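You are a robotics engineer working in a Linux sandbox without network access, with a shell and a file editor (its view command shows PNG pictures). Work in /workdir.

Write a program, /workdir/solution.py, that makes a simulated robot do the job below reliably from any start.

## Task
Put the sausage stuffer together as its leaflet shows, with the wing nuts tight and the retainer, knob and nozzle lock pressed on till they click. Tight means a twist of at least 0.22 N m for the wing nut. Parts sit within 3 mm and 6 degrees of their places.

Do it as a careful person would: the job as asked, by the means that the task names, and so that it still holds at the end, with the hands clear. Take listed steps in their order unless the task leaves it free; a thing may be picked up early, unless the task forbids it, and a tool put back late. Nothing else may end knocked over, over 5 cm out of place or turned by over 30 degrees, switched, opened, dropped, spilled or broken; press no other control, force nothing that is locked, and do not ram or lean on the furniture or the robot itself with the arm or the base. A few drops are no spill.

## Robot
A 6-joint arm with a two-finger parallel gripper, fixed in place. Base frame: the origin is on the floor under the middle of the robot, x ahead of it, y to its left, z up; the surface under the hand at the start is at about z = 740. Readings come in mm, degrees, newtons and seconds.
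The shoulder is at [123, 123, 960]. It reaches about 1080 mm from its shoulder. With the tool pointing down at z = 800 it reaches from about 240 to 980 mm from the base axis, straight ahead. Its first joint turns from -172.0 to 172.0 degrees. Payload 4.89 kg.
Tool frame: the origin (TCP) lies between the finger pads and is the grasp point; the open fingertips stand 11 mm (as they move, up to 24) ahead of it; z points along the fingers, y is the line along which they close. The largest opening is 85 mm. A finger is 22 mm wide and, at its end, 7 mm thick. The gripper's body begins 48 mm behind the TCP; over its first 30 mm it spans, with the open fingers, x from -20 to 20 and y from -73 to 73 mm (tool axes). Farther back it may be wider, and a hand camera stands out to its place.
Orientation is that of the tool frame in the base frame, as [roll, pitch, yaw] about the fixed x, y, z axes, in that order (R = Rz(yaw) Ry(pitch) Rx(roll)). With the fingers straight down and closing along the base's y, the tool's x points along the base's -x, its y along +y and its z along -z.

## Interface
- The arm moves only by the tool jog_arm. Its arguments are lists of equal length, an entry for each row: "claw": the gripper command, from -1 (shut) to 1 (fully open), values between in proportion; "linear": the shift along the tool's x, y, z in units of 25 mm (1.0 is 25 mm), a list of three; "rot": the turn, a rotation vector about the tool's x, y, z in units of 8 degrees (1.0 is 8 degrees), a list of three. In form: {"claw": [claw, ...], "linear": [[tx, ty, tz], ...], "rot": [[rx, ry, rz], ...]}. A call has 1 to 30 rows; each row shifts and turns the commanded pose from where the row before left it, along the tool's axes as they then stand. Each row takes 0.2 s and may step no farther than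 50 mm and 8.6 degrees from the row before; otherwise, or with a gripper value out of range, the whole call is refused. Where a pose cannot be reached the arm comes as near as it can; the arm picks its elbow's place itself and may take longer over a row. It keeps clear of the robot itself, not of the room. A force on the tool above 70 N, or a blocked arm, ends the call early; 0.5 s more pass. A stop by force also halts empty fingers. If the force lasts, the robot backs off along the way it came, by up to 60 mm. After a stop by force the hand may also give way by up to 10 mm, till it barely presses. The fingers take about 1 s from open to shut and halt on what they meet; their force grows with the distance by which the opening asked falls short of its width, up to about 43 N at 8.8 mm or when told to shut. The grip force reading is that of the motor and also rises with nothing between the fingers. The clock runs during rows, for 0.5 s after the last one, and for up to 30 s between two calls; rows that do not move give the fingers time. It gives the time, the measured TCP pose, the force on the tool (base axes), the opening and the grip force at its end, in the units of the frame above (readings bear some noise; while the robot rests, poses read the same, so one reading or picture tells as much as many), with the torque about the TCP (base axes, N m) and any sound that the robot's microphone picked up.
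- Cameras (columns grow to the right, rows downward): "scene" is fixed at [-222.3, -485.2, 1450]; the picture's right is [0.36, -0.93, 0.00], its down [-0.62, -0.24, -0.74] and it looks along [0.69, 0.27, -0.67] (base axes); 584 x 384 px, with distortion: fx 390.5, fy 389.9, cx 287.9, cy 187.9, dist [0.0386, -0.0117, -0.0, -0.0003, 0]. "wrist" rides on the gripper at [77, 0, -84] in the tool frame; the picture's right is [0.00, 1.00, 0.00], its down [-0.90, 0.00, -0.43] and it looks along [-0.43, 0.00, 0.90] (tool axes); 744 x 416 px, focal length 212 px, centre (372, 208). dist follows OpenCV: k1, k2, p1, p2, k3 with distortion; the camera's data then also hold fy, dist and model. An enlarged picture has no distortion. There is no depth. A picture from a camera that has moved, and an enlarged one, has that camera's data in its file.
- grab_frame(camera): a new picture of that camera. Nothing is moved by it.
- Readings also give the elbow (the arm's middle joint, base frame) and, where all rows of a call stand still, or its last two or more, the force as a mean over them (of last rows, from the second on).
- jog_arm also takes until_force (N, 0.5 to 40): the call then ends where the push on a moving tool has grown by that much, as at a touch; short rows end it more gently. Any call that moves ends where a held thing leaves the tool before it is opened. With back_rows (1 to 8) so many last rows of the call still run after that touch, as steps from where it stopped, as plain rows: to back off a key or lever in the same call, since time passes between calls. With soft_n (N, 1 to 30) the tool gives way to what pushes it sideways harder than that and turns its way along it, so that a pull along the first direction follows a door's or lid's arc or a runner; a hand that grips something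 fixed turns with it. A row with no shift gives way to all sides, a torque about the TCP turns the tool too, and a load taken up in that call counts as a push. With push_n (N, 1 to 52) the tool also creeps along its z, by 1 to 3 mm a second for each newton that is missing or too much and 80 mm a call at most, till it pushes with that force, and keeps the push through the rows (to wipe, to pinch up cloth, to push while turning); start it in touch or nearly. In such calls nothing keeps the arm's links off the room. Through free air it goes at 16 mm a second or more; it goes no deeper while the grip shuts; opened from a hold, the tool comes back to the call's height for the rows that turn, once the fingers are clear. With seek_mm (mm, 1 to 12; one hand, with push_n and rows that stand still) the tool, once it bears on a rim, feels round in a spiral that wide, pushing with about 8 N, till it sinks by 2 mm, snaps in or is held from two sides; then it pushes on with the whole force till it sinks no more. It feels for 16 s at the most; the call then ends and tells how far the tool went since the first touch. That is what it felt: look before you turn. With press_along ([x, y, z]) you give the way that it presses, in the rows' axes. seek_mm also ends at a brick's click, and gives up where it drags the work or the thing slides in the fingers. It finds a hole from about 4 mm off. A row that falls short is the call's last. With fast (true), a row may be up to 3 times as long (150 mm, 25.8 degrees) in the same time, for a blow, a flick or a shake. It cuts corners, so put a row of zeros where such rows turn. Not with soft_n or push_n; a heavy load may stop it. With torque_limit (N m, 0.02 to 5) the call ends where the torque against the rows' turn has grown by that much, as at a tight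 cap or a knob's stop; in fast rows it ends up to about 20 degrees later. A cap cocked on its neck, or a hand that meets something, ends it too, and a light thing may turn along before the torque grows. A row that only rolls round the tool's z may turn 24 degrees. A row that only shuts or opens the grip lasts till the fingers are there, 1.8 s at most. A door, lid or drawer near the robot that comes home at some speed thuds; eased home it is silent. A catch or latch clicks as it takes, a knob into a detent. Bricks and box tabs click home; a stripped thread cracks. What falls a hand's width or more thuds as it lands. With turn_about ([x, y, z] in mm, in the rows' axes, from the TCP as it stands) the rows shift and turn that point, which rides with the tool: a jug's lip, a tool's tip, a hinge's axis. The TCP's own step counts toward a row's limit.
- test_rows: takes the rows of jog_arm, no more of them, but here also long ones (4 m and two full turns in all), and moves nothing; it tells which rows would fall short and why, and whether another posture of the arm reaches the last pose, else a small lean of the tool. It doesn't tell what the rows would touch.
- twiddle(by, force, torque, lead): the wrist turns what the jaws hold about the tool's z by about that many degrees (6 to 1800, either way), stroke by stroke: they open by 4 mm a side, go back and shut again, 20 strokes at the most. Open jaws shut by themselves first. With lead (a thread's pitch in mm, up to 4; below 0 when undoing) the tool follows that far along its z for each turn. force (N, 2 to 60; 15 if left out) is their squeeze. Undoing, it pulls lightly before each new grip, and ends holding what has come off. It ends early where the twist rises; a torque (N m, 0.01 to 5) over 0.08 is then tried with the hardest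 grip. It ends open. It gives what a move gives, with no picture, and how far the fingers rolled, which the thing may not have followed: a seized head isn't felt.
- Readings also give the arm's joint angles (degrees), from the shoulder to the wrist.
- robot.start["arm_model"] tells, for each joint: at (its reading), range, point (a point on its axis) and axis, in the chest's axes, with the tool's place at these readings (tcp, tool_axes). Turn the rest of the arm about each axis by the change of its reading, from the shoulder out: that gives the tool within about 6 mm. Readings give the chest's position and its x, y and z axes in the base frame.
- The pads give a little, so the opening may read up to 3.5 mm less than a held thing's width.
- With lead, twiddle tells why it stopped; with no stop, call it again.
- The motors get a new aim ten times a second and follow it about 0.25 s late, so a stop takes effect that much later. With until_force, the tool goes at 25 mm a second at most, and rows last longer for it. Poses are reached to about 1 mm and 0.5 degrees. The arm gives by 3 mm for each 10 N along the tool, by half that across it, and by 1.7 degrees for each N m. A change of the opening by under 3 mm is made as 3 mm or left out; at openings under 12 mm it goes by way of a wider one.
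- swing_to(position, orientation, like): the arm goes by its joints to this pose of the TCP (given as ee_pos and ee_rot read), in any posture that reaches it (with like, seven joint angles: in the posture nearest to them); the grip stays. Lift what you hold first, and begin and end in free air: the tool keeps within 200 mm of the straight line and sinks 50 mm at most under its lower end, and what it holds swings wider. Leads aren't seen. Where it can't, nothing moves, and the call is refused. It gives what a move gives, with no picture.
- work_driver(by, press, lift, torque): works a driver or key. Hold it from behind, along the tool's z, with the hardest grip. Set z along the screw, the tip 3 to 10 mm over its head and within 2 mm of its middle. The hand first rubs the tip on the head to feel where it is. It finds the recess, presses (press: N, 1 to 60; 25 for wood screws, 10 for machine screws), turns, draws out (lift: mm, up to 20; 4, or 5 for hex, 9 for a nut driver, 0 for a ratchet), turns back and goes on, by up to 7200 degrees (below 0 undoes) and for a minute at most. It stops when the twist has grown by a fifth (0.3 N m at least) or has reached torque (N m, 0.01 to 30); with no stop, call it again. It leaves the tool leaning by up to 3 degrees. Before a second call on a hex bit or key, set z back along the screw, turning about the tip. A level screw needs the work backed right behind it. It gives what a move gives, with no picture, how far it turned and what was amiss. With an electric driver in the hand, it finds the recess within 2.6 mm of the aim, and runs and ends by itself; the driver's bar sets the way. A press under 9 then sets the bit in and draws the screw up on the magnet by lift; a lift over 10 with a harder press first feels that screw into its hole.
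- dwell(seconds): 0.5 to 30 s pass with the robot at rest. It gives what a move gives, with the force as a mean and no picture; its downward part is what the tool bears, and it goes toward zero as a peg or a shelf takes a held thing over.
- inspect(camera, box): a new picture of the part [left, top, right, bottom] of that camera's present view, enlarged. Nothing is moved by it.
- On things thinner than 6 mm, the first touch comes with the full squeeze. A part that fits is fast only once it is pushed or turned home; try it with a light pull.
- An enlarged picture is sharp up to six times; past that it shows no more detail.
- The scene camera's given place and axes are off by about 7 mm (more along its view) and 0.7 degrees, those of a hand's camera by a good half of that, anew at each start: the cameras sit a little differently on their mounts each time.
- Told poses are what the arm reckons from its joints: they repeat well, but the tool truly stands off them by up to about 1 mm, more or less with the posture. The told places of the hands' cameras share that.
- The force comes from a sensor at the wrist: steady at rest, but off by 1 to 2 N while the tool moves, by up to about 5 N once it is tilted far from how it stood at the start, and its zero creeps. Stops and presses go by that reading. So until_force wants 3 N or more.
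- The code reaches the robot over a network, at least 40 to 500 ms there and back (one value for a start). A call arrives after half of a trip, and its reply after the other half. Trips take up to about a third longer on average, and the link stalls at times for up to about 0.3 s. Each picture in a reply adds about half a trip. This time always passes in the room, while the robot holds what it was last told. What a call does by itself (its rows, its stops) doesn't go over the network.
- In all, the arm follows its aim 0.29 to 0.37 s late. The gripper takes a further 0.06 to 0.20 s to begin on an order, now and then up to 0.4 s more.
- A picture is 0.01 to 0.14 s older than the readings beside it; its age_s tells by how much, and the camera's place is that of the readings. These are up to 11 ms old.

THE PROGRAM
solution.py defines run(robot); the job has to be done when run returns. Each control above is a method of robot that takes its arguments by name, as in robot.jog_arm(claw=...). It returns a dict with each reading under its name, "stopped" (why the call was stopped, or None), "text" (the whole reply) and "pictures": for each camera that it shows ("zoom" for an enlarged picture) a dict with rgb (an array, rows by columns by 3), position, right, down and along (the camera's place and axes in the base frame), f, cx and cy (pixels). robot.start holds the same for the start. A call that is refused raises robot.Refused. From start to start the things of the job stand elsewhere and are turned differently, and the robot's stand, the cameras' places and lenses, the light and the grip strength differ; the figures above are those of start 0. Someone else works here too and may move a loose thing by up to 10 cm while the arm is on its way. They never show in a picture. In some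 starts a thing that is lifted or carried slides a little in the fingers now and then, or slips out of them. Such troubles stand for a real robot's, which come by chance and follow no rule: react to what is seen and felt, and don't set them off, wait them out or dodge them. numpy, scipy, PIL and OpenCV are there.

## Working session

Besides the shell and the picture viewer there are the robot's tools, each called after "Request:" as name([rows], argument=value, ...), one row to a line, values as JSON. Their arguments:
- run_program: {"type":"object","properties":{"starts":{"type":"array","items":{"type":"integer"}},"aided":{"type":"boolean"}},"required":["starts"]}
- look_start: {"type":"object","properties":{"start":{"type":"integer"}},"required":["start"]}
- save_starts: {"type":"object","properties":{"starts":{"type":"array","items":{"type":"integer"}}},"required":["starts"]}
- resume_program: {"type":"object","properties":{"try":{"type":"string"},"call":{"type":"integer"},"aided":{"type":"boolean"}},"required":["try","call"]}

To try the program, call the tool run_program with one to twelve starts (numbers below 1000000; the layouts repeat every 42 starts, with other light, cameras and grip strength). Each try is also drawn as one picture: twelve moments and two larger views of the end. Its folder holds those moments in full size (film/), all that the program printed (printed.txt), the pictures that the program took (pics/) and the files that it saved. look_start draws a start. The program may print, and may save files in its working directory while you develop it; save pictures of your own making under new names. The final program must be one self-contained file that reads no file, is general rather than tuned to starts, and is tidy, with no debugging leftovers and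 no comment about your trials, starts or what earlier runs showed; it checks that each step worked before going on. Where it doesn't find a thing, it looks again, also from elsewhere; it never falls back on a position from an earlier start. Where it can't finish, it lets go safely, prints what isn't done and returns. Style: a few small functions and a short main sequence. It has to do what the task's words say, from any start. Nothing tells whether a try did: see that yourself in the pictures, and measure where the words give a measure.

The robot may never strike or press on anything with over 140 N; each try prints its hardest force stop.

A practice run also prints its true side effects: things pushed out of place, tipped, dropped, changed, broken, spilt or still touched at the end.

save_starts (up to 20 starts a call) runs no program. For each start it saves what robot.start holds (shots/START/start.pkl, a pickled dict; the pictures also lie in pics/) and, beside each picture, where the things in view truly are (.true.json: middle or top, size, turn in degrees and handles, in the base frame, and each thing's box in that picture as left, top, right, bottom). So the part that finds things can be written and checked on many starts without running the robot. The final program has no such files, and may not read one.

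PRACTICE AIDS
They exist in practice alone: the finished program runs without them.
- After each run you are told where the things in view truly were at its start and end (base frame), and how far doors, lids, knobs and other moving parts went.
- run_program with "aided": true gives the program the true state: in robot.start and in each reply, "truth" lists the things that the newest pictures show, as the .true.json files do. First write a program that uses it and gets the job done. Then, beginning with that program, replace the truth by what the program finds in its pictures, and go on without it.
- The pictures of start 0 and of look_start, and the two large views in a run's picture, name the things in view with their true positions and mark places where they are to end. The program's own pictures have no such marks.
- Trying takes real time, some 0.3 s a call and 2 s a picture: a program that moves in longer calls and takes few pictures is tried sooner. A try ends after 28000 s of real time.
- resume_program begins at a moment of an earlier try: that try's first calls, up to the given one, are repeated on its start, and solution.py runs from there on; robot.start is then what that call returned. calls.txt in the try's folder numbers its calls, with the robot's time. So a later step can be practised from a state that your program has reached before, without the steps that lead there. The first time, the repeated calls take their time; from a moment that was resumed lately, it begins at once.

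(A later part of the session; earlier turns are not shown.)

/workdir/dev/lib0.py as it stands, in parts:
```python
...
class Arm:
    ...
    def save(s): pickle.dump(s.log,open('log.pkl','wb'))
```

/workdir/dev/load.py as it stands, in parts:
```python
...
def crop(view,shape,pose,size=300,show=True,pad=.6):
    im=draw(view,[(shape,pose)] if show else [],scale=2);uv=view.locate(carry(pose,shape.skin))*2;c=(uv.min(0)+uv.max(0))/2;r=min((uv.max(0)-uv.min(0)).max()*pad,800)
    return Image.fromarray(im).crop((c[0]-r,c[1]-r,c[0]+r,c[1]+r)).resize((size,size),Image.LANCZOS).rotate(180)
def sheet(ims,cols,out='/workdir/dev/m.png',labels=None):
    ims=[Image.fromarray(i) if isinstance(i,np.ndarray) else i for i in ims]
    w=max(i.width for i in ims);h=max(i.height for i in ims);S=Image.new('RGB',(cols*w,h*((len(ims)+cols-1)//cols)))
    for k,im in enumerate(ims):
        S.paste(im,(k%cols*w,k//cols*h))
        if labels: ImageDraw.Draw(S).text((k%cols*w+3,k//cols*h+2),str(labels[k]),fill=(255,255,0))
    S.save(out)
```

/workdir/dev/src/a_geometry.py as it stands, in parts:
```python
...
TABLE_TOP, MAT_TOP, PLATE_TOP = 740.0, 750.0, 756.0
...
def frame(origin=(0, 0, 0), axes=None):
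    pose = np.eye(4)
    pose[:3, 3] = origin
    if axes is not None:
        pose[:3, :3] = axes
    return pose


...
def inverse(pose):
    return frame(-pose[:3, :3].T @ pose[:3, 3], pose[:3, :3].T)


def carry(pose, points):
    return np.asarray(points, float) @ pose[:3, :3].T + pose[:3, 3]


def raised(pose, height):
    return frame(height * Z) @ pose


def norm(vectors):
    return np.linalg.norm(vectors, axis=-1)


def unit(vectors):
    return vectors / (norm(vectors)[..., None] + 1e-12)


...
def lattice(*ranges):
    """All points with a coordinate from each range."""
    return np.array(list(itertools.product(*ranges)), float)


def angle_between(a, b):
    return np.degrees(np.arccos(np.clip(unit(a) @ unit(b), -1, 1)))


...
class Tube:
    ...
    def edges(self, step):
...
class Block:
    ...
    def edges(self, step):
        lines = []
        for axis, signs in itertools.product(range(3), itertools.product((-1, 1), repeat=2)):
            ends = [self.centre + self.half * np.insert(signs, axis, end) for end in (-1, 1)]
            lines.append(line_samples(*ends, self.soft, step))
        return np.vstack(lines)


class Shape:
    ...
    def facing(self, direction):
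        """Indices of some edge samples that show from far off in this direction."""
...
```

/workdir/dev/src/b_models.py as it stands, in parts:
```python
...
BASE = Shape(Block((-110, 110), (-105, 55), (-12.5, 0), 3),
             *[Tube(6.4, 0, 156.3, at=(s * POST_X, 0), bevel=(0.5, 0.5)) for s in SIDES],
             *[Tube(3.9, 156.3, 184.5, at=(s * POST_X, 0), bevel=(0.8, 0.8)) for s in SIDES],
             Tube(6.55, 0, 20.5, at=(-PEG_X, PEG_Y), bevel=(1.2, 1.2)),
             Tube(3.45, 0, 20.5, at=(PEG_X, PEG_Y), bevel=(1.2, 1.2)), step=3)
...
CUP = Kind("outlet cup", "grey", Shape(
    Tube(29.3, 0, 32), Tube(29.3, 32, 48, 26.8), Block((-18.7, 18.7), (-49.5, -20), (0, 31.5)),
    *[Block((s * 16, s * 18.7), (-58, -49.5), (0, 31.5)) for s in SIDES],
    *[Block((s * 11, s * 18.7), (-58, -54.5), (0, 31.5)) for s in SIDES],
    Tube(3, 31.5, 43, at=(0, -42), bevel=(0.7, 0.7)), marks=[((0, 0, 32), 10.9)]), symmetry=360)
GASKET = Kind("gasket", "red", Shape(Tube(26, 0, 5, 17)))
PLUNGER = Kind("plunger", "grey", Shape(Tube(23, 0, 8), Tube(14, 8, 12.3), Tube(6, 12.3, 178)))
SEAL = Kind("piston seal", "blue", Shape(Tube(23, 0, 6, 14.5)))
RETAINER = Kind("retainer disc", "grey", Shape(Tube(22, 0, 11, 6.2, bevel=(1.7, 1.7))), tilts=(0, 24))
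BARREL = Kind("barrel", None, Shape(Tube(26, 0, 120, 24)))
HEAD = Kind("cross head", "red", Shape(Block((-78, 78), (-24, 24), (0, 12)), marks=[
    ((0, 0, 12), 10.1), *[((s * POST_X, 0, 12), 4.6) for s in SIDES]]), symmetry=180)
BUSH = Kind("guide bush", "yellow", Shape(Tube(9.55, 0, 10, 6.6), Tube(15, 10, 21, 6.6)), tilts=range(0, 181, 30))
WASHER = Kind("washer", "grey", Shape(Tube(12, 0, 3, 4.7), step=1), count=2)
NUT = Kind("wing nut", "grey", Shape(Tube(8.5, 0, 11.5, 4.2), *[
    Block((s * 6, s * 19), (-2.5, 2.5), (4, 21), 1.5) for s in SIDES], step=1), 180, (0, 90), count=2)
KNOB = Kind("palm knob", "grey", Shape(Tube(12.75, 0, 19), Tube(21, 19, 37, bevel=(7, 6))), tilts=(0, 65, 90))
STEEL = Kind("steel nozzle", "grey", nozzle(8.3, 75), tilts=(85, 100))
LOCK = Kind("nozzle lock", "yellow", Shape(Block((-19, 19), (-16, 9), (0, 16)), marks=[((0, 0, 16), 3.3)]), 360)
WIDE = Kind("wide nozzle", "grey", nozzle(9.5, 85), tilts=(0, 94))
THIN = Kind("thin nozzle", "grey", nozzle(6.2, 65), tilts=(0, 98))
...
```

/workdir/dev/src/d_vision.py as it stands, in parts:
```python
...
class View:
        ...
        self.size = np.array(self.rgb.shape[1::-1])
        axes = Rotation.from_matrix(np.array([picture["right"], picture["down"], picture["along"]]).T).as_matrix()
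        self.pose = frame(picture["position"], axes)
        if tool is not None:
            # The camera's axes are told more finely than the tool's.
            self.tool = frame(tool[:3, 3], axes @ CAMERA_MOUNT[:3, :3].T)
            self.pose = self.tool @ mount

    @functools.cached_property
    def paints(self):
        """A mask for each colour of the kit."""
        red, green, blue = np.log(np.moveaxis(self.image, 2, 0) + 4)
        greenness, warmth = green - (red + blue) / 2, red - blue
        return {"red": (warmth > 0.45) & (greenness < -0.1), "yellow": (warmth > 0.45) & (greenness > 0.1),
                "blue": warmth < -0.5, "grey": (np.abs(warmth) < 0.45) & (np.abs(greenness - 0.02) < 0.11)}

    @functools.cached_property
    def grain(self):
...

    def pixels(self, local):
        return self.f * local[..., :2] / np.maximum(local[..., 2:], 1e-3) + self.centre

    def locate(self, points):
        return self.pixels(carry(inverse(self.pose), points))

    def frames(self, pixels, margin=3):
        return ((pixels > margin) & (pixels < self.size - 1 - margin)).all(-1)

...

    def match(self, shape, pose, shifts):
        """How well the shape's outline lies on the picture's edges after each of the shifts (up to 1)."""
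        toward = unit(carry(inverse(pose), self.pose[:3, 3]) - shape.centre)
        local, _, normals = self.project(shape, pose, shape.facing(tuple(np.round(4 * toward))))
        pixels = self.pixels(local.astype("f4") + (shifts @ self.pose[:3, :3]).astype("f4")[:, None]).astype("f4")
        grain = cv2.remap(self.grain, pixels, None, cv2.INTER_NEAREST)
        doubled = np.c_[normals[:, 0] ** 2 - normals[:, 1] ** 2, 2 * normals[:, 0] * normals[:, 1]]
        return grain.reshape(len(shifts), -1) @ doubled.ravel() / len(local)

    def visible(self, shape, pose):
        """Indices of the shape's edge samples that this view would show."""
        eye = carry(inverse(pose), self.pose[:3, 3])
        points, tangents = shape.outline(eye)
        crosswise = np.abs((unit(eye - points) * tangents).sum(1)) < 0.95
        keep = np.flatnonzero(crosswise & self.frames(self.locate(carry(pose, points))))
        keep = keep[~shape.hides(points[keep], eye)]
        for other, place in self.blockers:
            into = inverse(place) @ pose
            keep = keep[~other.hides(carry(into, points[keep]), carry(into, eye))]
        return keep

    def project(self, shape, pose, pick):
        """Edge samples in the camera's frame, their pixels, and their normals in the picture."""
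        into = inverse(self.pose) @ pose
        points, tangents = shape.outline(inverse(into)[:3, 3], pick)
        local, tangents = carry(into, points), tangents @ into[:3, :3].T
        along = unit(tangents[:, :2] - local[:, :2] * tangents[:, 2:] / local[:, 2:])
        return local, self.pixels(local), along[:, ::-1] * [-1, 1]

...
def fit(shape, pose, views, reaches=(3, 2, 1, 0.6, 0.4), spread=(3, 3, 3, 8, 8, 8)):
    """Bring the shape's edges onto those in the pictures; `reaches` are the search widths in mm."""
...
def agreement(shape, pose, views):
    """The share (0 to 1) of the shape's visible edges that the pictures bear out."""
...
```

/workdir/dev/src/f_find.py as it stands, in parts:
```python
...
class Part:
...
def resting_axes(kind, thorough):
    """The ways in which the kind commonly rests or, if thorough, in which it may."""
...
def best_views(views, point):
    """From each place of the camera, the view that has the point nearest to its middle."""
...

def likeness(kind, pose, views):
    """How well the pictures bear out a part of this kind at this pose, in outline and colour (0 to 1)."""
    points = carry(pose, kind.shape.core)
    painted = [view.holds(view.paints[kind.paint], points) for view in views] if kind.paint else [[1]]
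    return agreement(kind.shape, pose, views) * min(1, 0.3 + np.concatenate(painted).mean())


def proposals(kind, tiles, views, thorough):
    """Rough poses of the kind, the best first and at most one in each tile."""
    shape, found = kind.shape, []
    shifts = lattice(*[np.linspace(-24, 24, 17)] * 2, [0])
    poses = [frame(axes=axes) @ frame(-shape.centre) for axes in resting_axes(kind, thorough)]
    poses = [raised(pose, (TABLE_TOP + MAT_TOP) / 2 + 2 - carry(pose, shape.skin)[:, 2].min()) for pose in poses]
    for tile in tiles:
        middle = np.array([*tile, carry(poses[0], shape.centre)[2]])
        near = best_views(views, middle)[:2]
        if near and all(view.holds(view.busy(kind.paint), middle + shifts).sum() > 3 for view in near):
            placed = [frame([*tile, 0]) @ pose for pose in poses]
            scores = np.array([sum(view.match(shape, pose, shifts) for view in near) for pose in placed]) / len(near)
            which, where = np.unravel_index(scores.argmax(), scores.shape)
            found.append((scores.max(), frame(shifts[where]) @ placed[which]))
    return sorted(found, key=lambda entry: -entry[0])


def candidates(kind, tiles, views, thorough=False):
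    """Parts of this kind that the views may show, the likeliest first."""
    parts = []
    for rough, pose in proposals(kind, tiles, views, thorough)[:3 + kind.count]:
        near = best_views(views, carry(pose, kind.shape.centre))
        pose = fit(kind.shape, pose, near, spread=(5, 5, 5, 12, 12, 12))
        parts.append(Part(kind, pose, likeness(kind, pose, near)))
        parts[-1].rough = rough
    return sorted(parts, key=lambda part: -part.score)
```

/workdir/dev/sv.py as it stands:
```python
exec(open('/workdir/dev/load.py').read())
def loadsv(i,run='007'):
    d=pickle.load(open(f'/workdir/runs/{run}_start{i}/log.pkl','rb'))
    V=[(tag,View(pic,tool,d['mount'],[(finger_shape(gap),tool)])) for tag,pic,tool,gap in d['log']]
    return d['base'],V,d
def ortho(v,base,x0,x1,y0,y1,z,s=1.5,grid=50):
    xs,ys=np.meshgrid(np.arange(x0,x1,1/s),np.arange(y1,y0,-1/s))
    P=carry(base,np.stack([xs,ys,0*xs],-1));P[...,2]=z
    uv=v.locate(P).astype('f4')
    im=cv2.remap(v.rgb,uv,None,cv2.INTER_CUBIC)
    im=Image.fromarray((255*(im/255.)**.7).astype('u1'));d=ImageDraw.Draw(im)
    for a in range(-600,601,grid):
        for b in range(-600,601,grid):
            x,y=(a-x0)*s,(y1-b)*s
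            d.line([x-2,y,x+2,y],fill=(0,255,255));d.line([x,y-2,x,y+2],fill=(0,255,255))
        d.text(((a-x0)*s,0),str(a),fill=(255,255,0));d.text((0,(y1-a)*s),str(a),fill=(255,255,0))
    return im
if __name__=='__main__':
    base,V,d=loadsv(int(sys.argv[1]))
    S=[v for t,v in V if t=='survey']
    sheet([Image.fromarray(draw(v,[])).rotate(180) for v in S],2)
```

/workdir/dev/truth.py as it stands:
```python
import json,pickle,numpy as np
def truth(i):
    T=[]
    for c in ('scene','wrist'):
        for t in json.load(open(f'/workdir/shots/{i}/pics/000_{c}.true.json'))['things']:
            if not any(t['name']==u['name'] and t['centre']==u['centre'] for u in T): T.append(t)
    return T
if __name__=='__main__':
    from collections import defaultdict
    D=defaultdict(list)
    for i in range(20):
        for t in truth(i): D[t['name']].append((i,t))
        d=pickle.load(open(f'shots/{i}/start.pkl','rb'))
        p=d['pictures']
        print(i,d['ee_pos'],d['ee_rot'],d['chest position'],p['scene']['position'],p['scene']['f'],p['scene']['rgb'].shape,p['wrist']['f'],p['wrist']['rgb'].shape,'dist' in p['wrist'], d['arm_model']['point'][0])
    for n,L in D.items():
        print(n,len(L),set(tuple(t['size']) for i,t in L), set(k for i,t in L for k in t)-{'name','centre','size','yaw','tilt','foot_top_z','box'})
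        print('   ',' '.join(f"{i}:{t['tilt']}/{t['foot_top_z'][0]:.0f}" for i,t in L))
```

```bash
cd /workdir/dev; python - <<'EOF'
p='/workdir/dev/src/d_vision.py';s=open(p).read()
old=s[s.index('    def match('):s.index('    def visible(')]
new='''    def spread(self, field, local, shifts):
        """A picture's values at points (in the camera's frame) after each of the shifts (in the base frame)."""
        rates = self.pose[:3, None, :2] - self.pose[:3, None, 2:] * local[:, :2] / local[:, 2:]
        rates = np.vstack([(rates * self.f / local[:, 2:]).reshape(3, -1), self.pixels(local).ravel()])
        pixels = np.hstack([shifts, np.ones((len(shifts), 1))]).astype("f4") @ rates.astype("f4")
        return cv2.remap(field, pixels.reshape(len(shifts), -1, 2), None, cv2.INTER_NEAREST).reshape(len(shifts), -1)

    def match(self, shape, pose, shifts, paint=None):
        """How well the shape fits the picture's edges and colours after each of the shifts (up to 1)."""
        toward = unit(carry(inverse(pose), self.pose[:3, 3]) - shape.centre)
        local, _, normals = self.project(shape, pose, shape.facing(tuple(np.round(4 * toward))))
        doubled = np.c_[normals[:, 0] ** 2 - normals[:, 1] ** 2, 2 * normals[:, 0] * normals[:, 1]].astype("f4")
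        score = self.spread(self.grain, local, shifts) @ doubled.ravel() / len(local)
        if paint:
            inside = carry(inverse(self.pose) @ pose, shape.core[:24])
            score *= np.minimum(1, 0.3 + self.spread(self.paints[paint], inside, shifts).mean(1))
        return score

    def discount(self, shape, pose, filled=True):
        """Leave a thing that is known already out of further matching."""
        for solid in shape.solids:
            hull = cv2.convexHull(self.locate(carry(pose, solid.edges(6)[:, :3])).clip(-1e4, 1e4).astype("i4"))
            cv2.polylines(self.grain, [hull], True, (0, 0), 7)
            if filled:
                cv2.fillConvexPoly(self.grain, hull, (0, 0))

'''
s=s.replace(old,new)
old=s[s.index('    @functools.cache\n    def busy'):s.index('    def pixels(')]
s=s.replace(old,'')
s=s.replace('''        return {"red": (warmth > 0.45) & (greenness < -0.1), "yellow": (warmth > 0.45) & (greenness > 0.1),
                "blue": warmth < -0.5, "grey": (np.abs(warmth) < 0.45) & (np.abs(greenness - 0.02) < 0.11)}''',
'''        masks = {"red": (warmth > 0.45) & (greenness < -0.1), "yellow": (warmth > 0.45) & (greenness > 0.1),
                 "blue": warmth < -0.5, "grey": (np.abs(warmth) < 0.45) & (np.abs(greenness - 0.02) < 0.11)}
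        return {paint: mask.astype("u1") for paint, mask in masks.items()} | {"mirror": np.ones(red.shape, "u1")}''')
open(p,'w').write(s)
p='/workdir/dev/src/b_models.py';s=open(p).read()
s=s.replace('"barrel", None','"barrel", "mirror"');open(p,'w').write(s)
p='/workdir/dev/src/f_find.py';s=open(p).read()
old=s[s.index('def likeness'):]
new='''def likeness(kind, pose, views):
    """How well the pictures bear out a part of this kind at this pose, in outline and colour (0 to 1)."""
    painted = [0.0]
    for view in views:
        pixels = view.locate(carry(pose, kind.shape.core))
        painted += list(view.paints[kind.paint][tuple(pixels[view.frames(pixels)].astype(int).T[::-1])])
    return agreement(kind.shape, pose, views) * min(1, 0.3 + np.mean(painted))


def shows_something(view, paint, points):
    """Whether edges of that paint, running more than one way, lie at the points."""
    local, still = carry(inverse(view.pose), points), np.zeros((1, 3))
    grain = view.spread(view.grain, local, still).reshape(-1, 2) * view.spread(view.paints[paint], local, still).T
    return norm(grain).sum() - norm(grain.sum(0)) > 3


def proposals(kind, tiles, views, thorough):
    """Rough poses of the kind, the best first and at most one in each tile."""
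    shape, found = kind.shape, []
    shifts = lattice(*[np.linspace(-24, 24, 21)] * 2, [-4, 4])
    poses = [frame(axes=axes) @ frame(-shape.centre) for axes in resting_axes(kind, thorough)]
    poses = [raised(pose, (TABLE_TOP + MAT_TOP) / 2 + 2 - carry(pose, shape.skin)[:, 2].min()) for pose in poses]
    for tile in tiles:
        middle = np.array([*tile, MAT_TOP + 8])
        near = best_views(views, middle)[:2]
        if near and all(shows_something(view, kind.paint, middle + 1.5 * shifts * [1, 1, 0]) for view in near):
            placed = [frame([*tile, 0]) @ pose for pose in poses]
            scores = np.array([sum(view.match(shape, pose, shifts, kind.paint) for view in near) for pose in placed])
            which, where = np.unravel_index(scores.argmax(), scores.shape)
            found.append((scores.max() / len(near), frame(shifts[where]) @ placed[which]))
    return sorted(found, key=lambda entry: -entry[0])


def candidates(kind, tiles, views, thorough=False):
    """Parts of this kind that the views may show, the likeliest first."""
    parts = []
    for rough, pose in proposals(kind, tiles, views, thorough)[:3 + kind.count]:
        near = best_views(views, carry(pose, kind.shape.centre))
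        pose = fit(kind.shape, pose, near, spread=(5, 5, 3, 4, 4, 4))
        parts.append(Part(kind, pose, likeness(kind, pose, near)))
        parts[-1].rough = rough
    return sorted(parts, key=lambda part: -part.score)
'''
s=s.replace(old,new);open(p,'w').write(s)
EOF
cat > t11.py <<'EOF'
exec(open('/workdir/dev/sv.py').read().split("if __name__")[0])
from truth import truth
for i in map(int,sys.argv[1:]):
    base,V,d=loadsv(i);S=[v for t,v in V if t=='survey'];T=truth(i)
    xs=np.arange(135,540,50);tiles=carry(base,lattice(np.r_[-xs,xs],np.arange(-230,100,50),[0]))[:,:2]
    print('start',i);t0=time.time();R={};ims=[];lab=[]
    for v in S: v.discount(BASE,base)
    for k in (GASKET,SEAL,HEAD,BARREL,PLUNGER,CUP,KNOB,RETAINER,LOCK,BUSH,WASHER,WIDE,THIN,STEEL,NUT):
        t=time.time();C=candidates(k,tiles,S);R[k.name]=[(c.pose,c.score,c.rough) for c in C]
        tc=np.array([u['centre'] for u in T if u['name']==k.name]).reshape(-1,3)
        print(f'{k.name:14}{time.time()-t:4.1f}s',' | '.join(f"{c.score:.2f}({c.rough:.2f}) d={norm(tc-c.centre).min() if len(tc) else -1:.0f} t={angle_between(c.pose[:3,2],Z):.0f}" for c in C[:3]),[u['tilt'] for u in T if u['name']==k.name])
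        got=[]
        for c in C:
            if len(got)<k.count and not any(norm(c.centre-g.centre)<15 for g in got):
                got.append(c);ims.append(crop(best_views(S,c.centre)[0],c.shape,c.pose,200));lab.append(f'{i} {k.name} {c.score:.2f}')
                if c.score>.7:
                    for v in S: v.discount(c.shape,c.pose)
    print(time.time()-t0);sheet(ims,9,f'/tmp/c{i}.png',lab)
EOF
cat > stack.py <<'EOF'
import sys;from PIL import Image
I=[Image.open(p) for p in sys.argv[1:]];S=Image.new('RGB',(max(i.width for i in I),sum(i.height for i in I)));y=0
for i in I: S.paste(i,(0,y));y+=i.height
S.save('/workdir/dev/m.png')
EOF
export OMP_NUM_THREADS=1; (python t11.py 0 3 > /tmp/a.txt &  python t11.py 2 9 > /tmp/b.txt; wait); cat /tmp/a.txt /tmp/b.txt | grep -v -E "^(gasket|piston|barrel|plunger|outlet|palm|retainer)"; python stack.py /tmp/c{0,3,2,9}.png
```

```text
start 0
cross head     1.3s 0.64(0.22) d=12 t=2 | 0.12(0.13) d=37 t=4 | 0.12(0.21) d=26 t=3 [0]
nozzle lock    0.6s 0.39(0.21) d=-1 t=9 | 0.30(0.15) d=-1 t=3 | 0.22(0.29) d=-1 t=4 []
guide bush     1.9s 0.44(0.41) d=4 t=17 | 0.16(0.31) d=60 t=62 | 0.04(0.31) d=188 t=89 [0]
washer         0.7s 0.29(0.26) d=217 t=0 | 0.20(0.25) d=211 t=4 | 0.12(0.26) d=96 t=0 [0, 0]
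wide nozzle    8.5s 0.23(0.33) d=288 t=97 | 0.14(0.30) d=393 t=98 | 0.14(0.31) d=133 t=90 [0]
thin nozzle    6.6s 0.35(0.34) d=489 t=96 | 0.16(0.34) d=14 t=2 | 0.15(0.28) d=249 t=99 [0]
steel nozzle  13.2s 0.22(0.30) d=36 t=102 | 0.20(0.29) d=665 t=99 | 0.17(0.34) d=630 t=86 [103]
wing nut       5.8s 0.29(0.31) d=411 t=88 | 0.27(0.34) d=605 t=4 | 0.25(0.33) d=414 t=84 [90, 90]
67.92255997657776
start 3
cross head     1.6s 0.13(0.18) d=20 t=4 | 0.10(0.17) d=22 t=6 | 0.08(0.14) d=135 t=7 [0]
nozzle lock    0.8s 0.28(0.22) d=-1 t=9 | 0.10(0.17) d=-1 t=6 | 0.06(0.20) d=-1 t=4 []
guide bush     2.0s 0.44(0.31) d=119 t=118 | 0.40(0.33) d=5 t=23 | 0.39(0.30) d=8 t=30 [0]
washer         0.6s 0.37(0.20) d=435 t=1 | 0.32(0.29) d=14 t=1 | 0.25(0.22) d=455 t=2 [0, 0]
wide nozzle    7.5s 0.36(0.32) d=6 t=88 | 0.25(0.29) d=119 t=89 | 0.14(0.27) d=50 t=94 [94]
thin nozzle    7.1s 0.36(0.30) d=266 t=93 | 0.21(0.30) d=406 t=102 | 0.14(0.33) d=411 t=98 [0]
steel nozzle  14.3s 0.32(0.32) d=274 t=89 | 0.25(0.33) d=232 t=84 | 0.17(0.37) d=542 t=101 [16]
wing nut       5.1s 0.36(0.32) d=394 t=90 | 0.28(0.25) d=276 t=100 | 0.19(0.28) d=369 t=88 [134, 0]
69.09082746505737
start 2
cross head     1.2s 0.58(0.25) d=20 t=5 | 0.20(0.23) d=13 t=5 | 0.07(0.24) d=25 t=3 [0]
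nozzle lock    0.4s 0.18(0.17) d=-1 t=3 | 0.03(0.07) d=-1 t=0 | 0.02(0.07) d=-1 t=2 []
guide bush     1.5s 0.17(0.19) d=74 t=87 | 0.15(0.17) d=10 t=59 | 0.13(0.17) d=17 t=96 [61]
washer         0.4s 0.34(0.25) d=241 t=5 | 0.31(0.28) d=192 t=7 | 0.19(0.26) d=447 t=0 [0, 0]
wide nozzle    7.4s 0.18(0.31) d=227 t=2 | 0.17(0.32) d=581 t=94 | 0.16(0.31) d=840 t=96 [0]
thin nozzle    5.9s 0.77(0.30) d=2 t=1 | 0.15(0.30) d=419 t=103 | 0.11(0.38) d=620 t=97 [0]
steel nozzle  14.1s 0.35(0.32) d=517 t=85 | 0.09(0.34) d=551 t=102 | 0.06(0.44) d=596 t=100 [16]
wing nut       8.3s 0.34(0.25) d=692 t=2 | 0.07(0.29) d=471 t=90 | 0.07(0.31) d=672 t=3 [90, 90]
67.10290598869324
start 9
cross head     1.3s 0.20(0.19) d=22 t=2 | 0.17(0.16) d=16 t=4 | 0.08(0.19) d=33 t=4 [0]
nozzle lock    0.5s 0.29(0.17) d=-1 t=6 | 0.16(0.18) d=-1 t=4 | 0.13(0.17) d=-1 t=2 []
guide bush     1.2s 0.41(0.32) d=14 t=30 | 0.22(0.28) d=8 t=37 | 0.20(0.23) d=307 t=88 [180]
washer         0.6s 0.25(0.33) d=671 t=4 | 0.22(0.26) d=711 t=1 | 0.21(0.36) d=220 t=1 [0, 0]
wide nozzle    9.0s 0.31(0.33) d=4 t=3 | 0.23(0.35) d=709 t=90 | 0.11(0.35) d=554 t=96 [0]
thin nozzle    5.7s 0.29(0.32) d=449 t=96 | 0.09(0.40) d=414 t=100 | 0.08(0.35) d=363 t=96 [0]
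steel nozzle  17.0s 0.24(0.32) d=853 t=101 | 0.22(0.37) d=719 t=86 | 0.07(0.30) d=602 t=98 [15]
wing nut       5.7s 0.45(0.29) d=6 t=5 | 0.24(0.38) d=187 t=93 | 0.22(0.28) d=439 t=93 [90, 90]
71.49400305747986
```

View /workdir/dev/m.png

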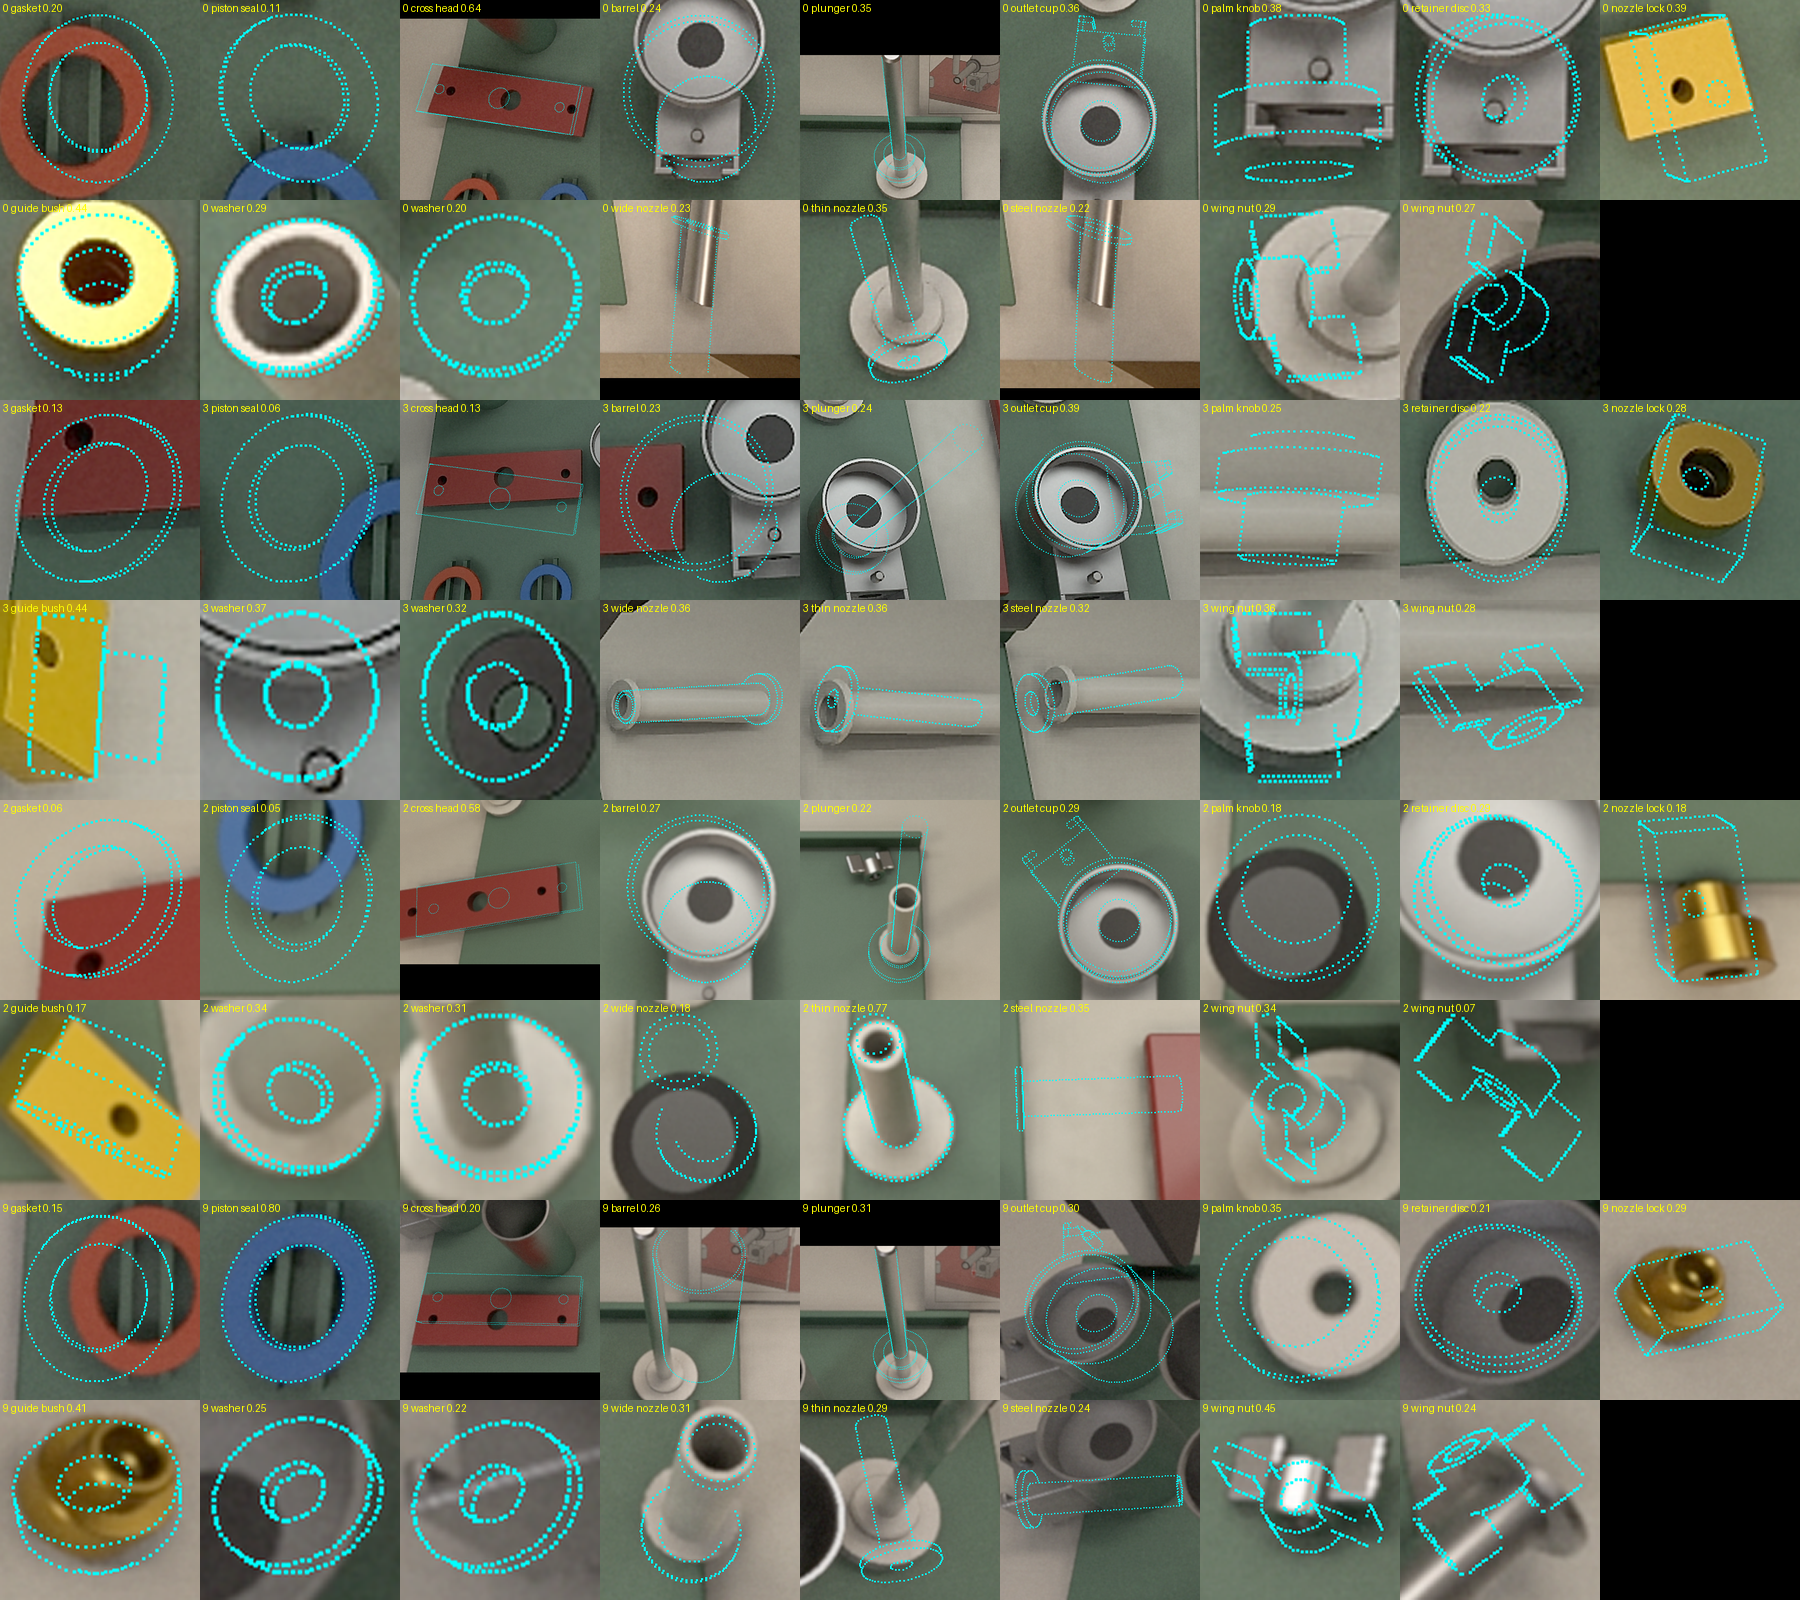

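```bash
cd /workdir/dev; sed -i 's/self.pose\[:3, None, 2:\] \* local/self.pose[:3, None, 2:3] * local/' src/d_vision.py
export OMP_NUM_THREADS=1; (python t11.py 0 3 > /tmp/a.txt &  python t11.py 2 9 > /tmp/b.txt; wait); cat /tmp/a.txt /tmp/b.txt | grep -v -E "^(gasket|piston|barrel|plunger|outlet|palm|retainer)"; python stack.py /tmp/c{0,3,2,9}.png
```

```text
start 0
cross head     1.2s 0.93(0.80) d=1 t=1 | 0.62(0.36) d=20 t=2 | 0.39(0.54) d=5 t=1 [0]
nozzle lock    0.6s 0.83(0.80) d=-1 t=7 | 0.79(0.89) d=-1 t=2 | 0.30(0.46) d=-1 t=6 []
guide bush     1.1s 0.77(0.88) d=1 t=1 | 0.48(0.57) d=14 t=60 | 0.35(0.33) d=303 t=90 [0]
washer         0.7s 0.90(0.75) d=0 t=3 | 0.90(0.79) d=2 t=3 | 0.89(0.82) d=3 t=4 [0, 0]
wide nozzle    7.3s 0.47(0.50) d=108 t=2 | 0.46(0.64) d=272 t=93 | 0.42(0.53) d=109 t=2 [0]
thin nozzle    5.5s 0.85(0.81) d=1 t=0 | 0.85(0.76) d=1 t=0 | 0.51(0.55) d=252 t=99 [0]
steel nozzle  12.7s 0.56(0.42) d=690 t=103 | 0.45(0.45) d=28 t=105 | 0.38(0.65) d=10 t=105 [103]
wing nut       5.2s 0.62(0.48) d=4 t=85 | 0.54(0.52) d=2 t=90 | 0.48(0.41) d=3 t=79 [90, 90]
62.415658712387085
start 3
cross head     1.0s 0.86(0.89) d=2 t=3 | 0.55(0.47) d=13 t=1 | 0.53(0.37) d=32 t=3 [0]
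nozzle lock    0.6s 0.48(0.66) d=-1 t=8 | 0.37(0.44) d=-1 t=6 | 0.31(0.41) d=-1 t=4 []
guide bush     1.5s 0.45(0.87) d=6 t=26 | 0.43(0.62) d=7 t=19 | 0.34(0.46) d=117 t=89 [0]
washer         0.4s 0.94(0.80) d=1 t=2 | 0.91(0.89) d=2 t=4 | 0.62(0.37) d=101 t=9 [0, 0]
wide nozzle    5.8s 0.84(0.66) d=2 t=94 | 0.61(0.44) d=12 t=92 | 0.59(0.50) d=290 t=94 [94]
thin nozzle    4.5s 0.87(0.73) d=1 t=0 | 0.60(0.55) d=249 t=94 | 0.42(0.41) d=248 t=95 [0]
steel nozzle  10.6s 0.54(0.41) d=261 t=83 | 0.39(0.54) d=7 t=102 | 0.34(0.48) d=717 t=100 [16]
wing nut       4.4s 0.73(0.57) d=1 t=2 | 0.69(0.56) d=1 t=3 | 0.51(0.48) d=126 t=98 [134, 0]
51.8303325176239
start 2
cross head     1.0s 0.76(0.56) d=5 t=4 | 0.62(0.52) d=13 t=6 | 0.59(0.54) d=20 t=5 [0]
nozzle lock    0.5s 0.79(0.90) d=-1 t=3 | 0.45(0.54) d=-1 t=3 | 0.33(0.46) d=-1 t=8 []
guide bush     1.0s 0.77(0.58) d=2 t=63 | 0.40(0.32) d=204 t=90 | 0.26(0.36) d=12 t=57 [61]
washer         0.4s 0.83(0.84) d=1 t=4 | 0.79(0.86) d=2 t=4 | 0.46(0.60) d=10 t=1 [0, 0]
wide nozzle    8.0s 0.90(0.90) d=1 t=0 | 0.69(0.51) d=2 t=2 | 0.49(0.48) d=666 t=92 [0]
thin nozzle    5.9s 0.87(0.90) d=1 t=0 | 0.51(0.55) d=234 t=102 | 0.32(0.42) d=114 t=98 [0]
steel nozzle  11.9s 0.54(0.59) d=4 t=102 | 0.46(0.45) d=581 t=99 | 0.26(0.44) d=763 t=99 [16]
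wing nut       4.4s 0.68(0.43) d=1 t=89 | 0.48(0.39) d=510 t=84 | 0.47(0.38) d=470 t=83 [90, 90]
59.20046377182007
start 9
cross head     1.1s 0.97(0.73) d=2 t=4 | 0.67(0.49) d=12 t=5 | 0.64(0.59) d=20 t=5 [0]
nozzle lock    0.4s 0.77(0.90) d=-1 t=2 | 0.43(0.39) d=-1 t=3 | 0.30(0.44) d=-1 t=6 []
guide bush     0.7s 0.50(0.63) d=9 t=176 | 0.39(0.58) d=13 t=32 [180]
washer         0.5s 0.78(0.80) d=2 t=4 | 0.74(0.81) d=2 t=3 | 0.46(0.59) d=16 t=5 [0, 0]
wide nozzle    6.3s 0.85(0.83) d=1 t=0 | 0.84(0.80) d=1 t=0 | 0.41(0.57) d=93 t=100 [0]
thin nozzle    5.4s 0.49(0.41) d=290 t=99 | 0.48(0.44) d=196 t=90 | 0.35(0.41) d=265 t=101 [0]
steel nozzle  12.2s 0.42(0.58) d=8 t=86 | 0.38(0.53) d=10 t=86 | 0.28(0.44) d=356 t=82 [15]
wing nut       4.8s 0.51(0.46) d=5 t=89 | 0.45(0.39) d=199 t=104 | 0.43(0.51) d=185 t=88 [90, 90]
56.16789531707764
```

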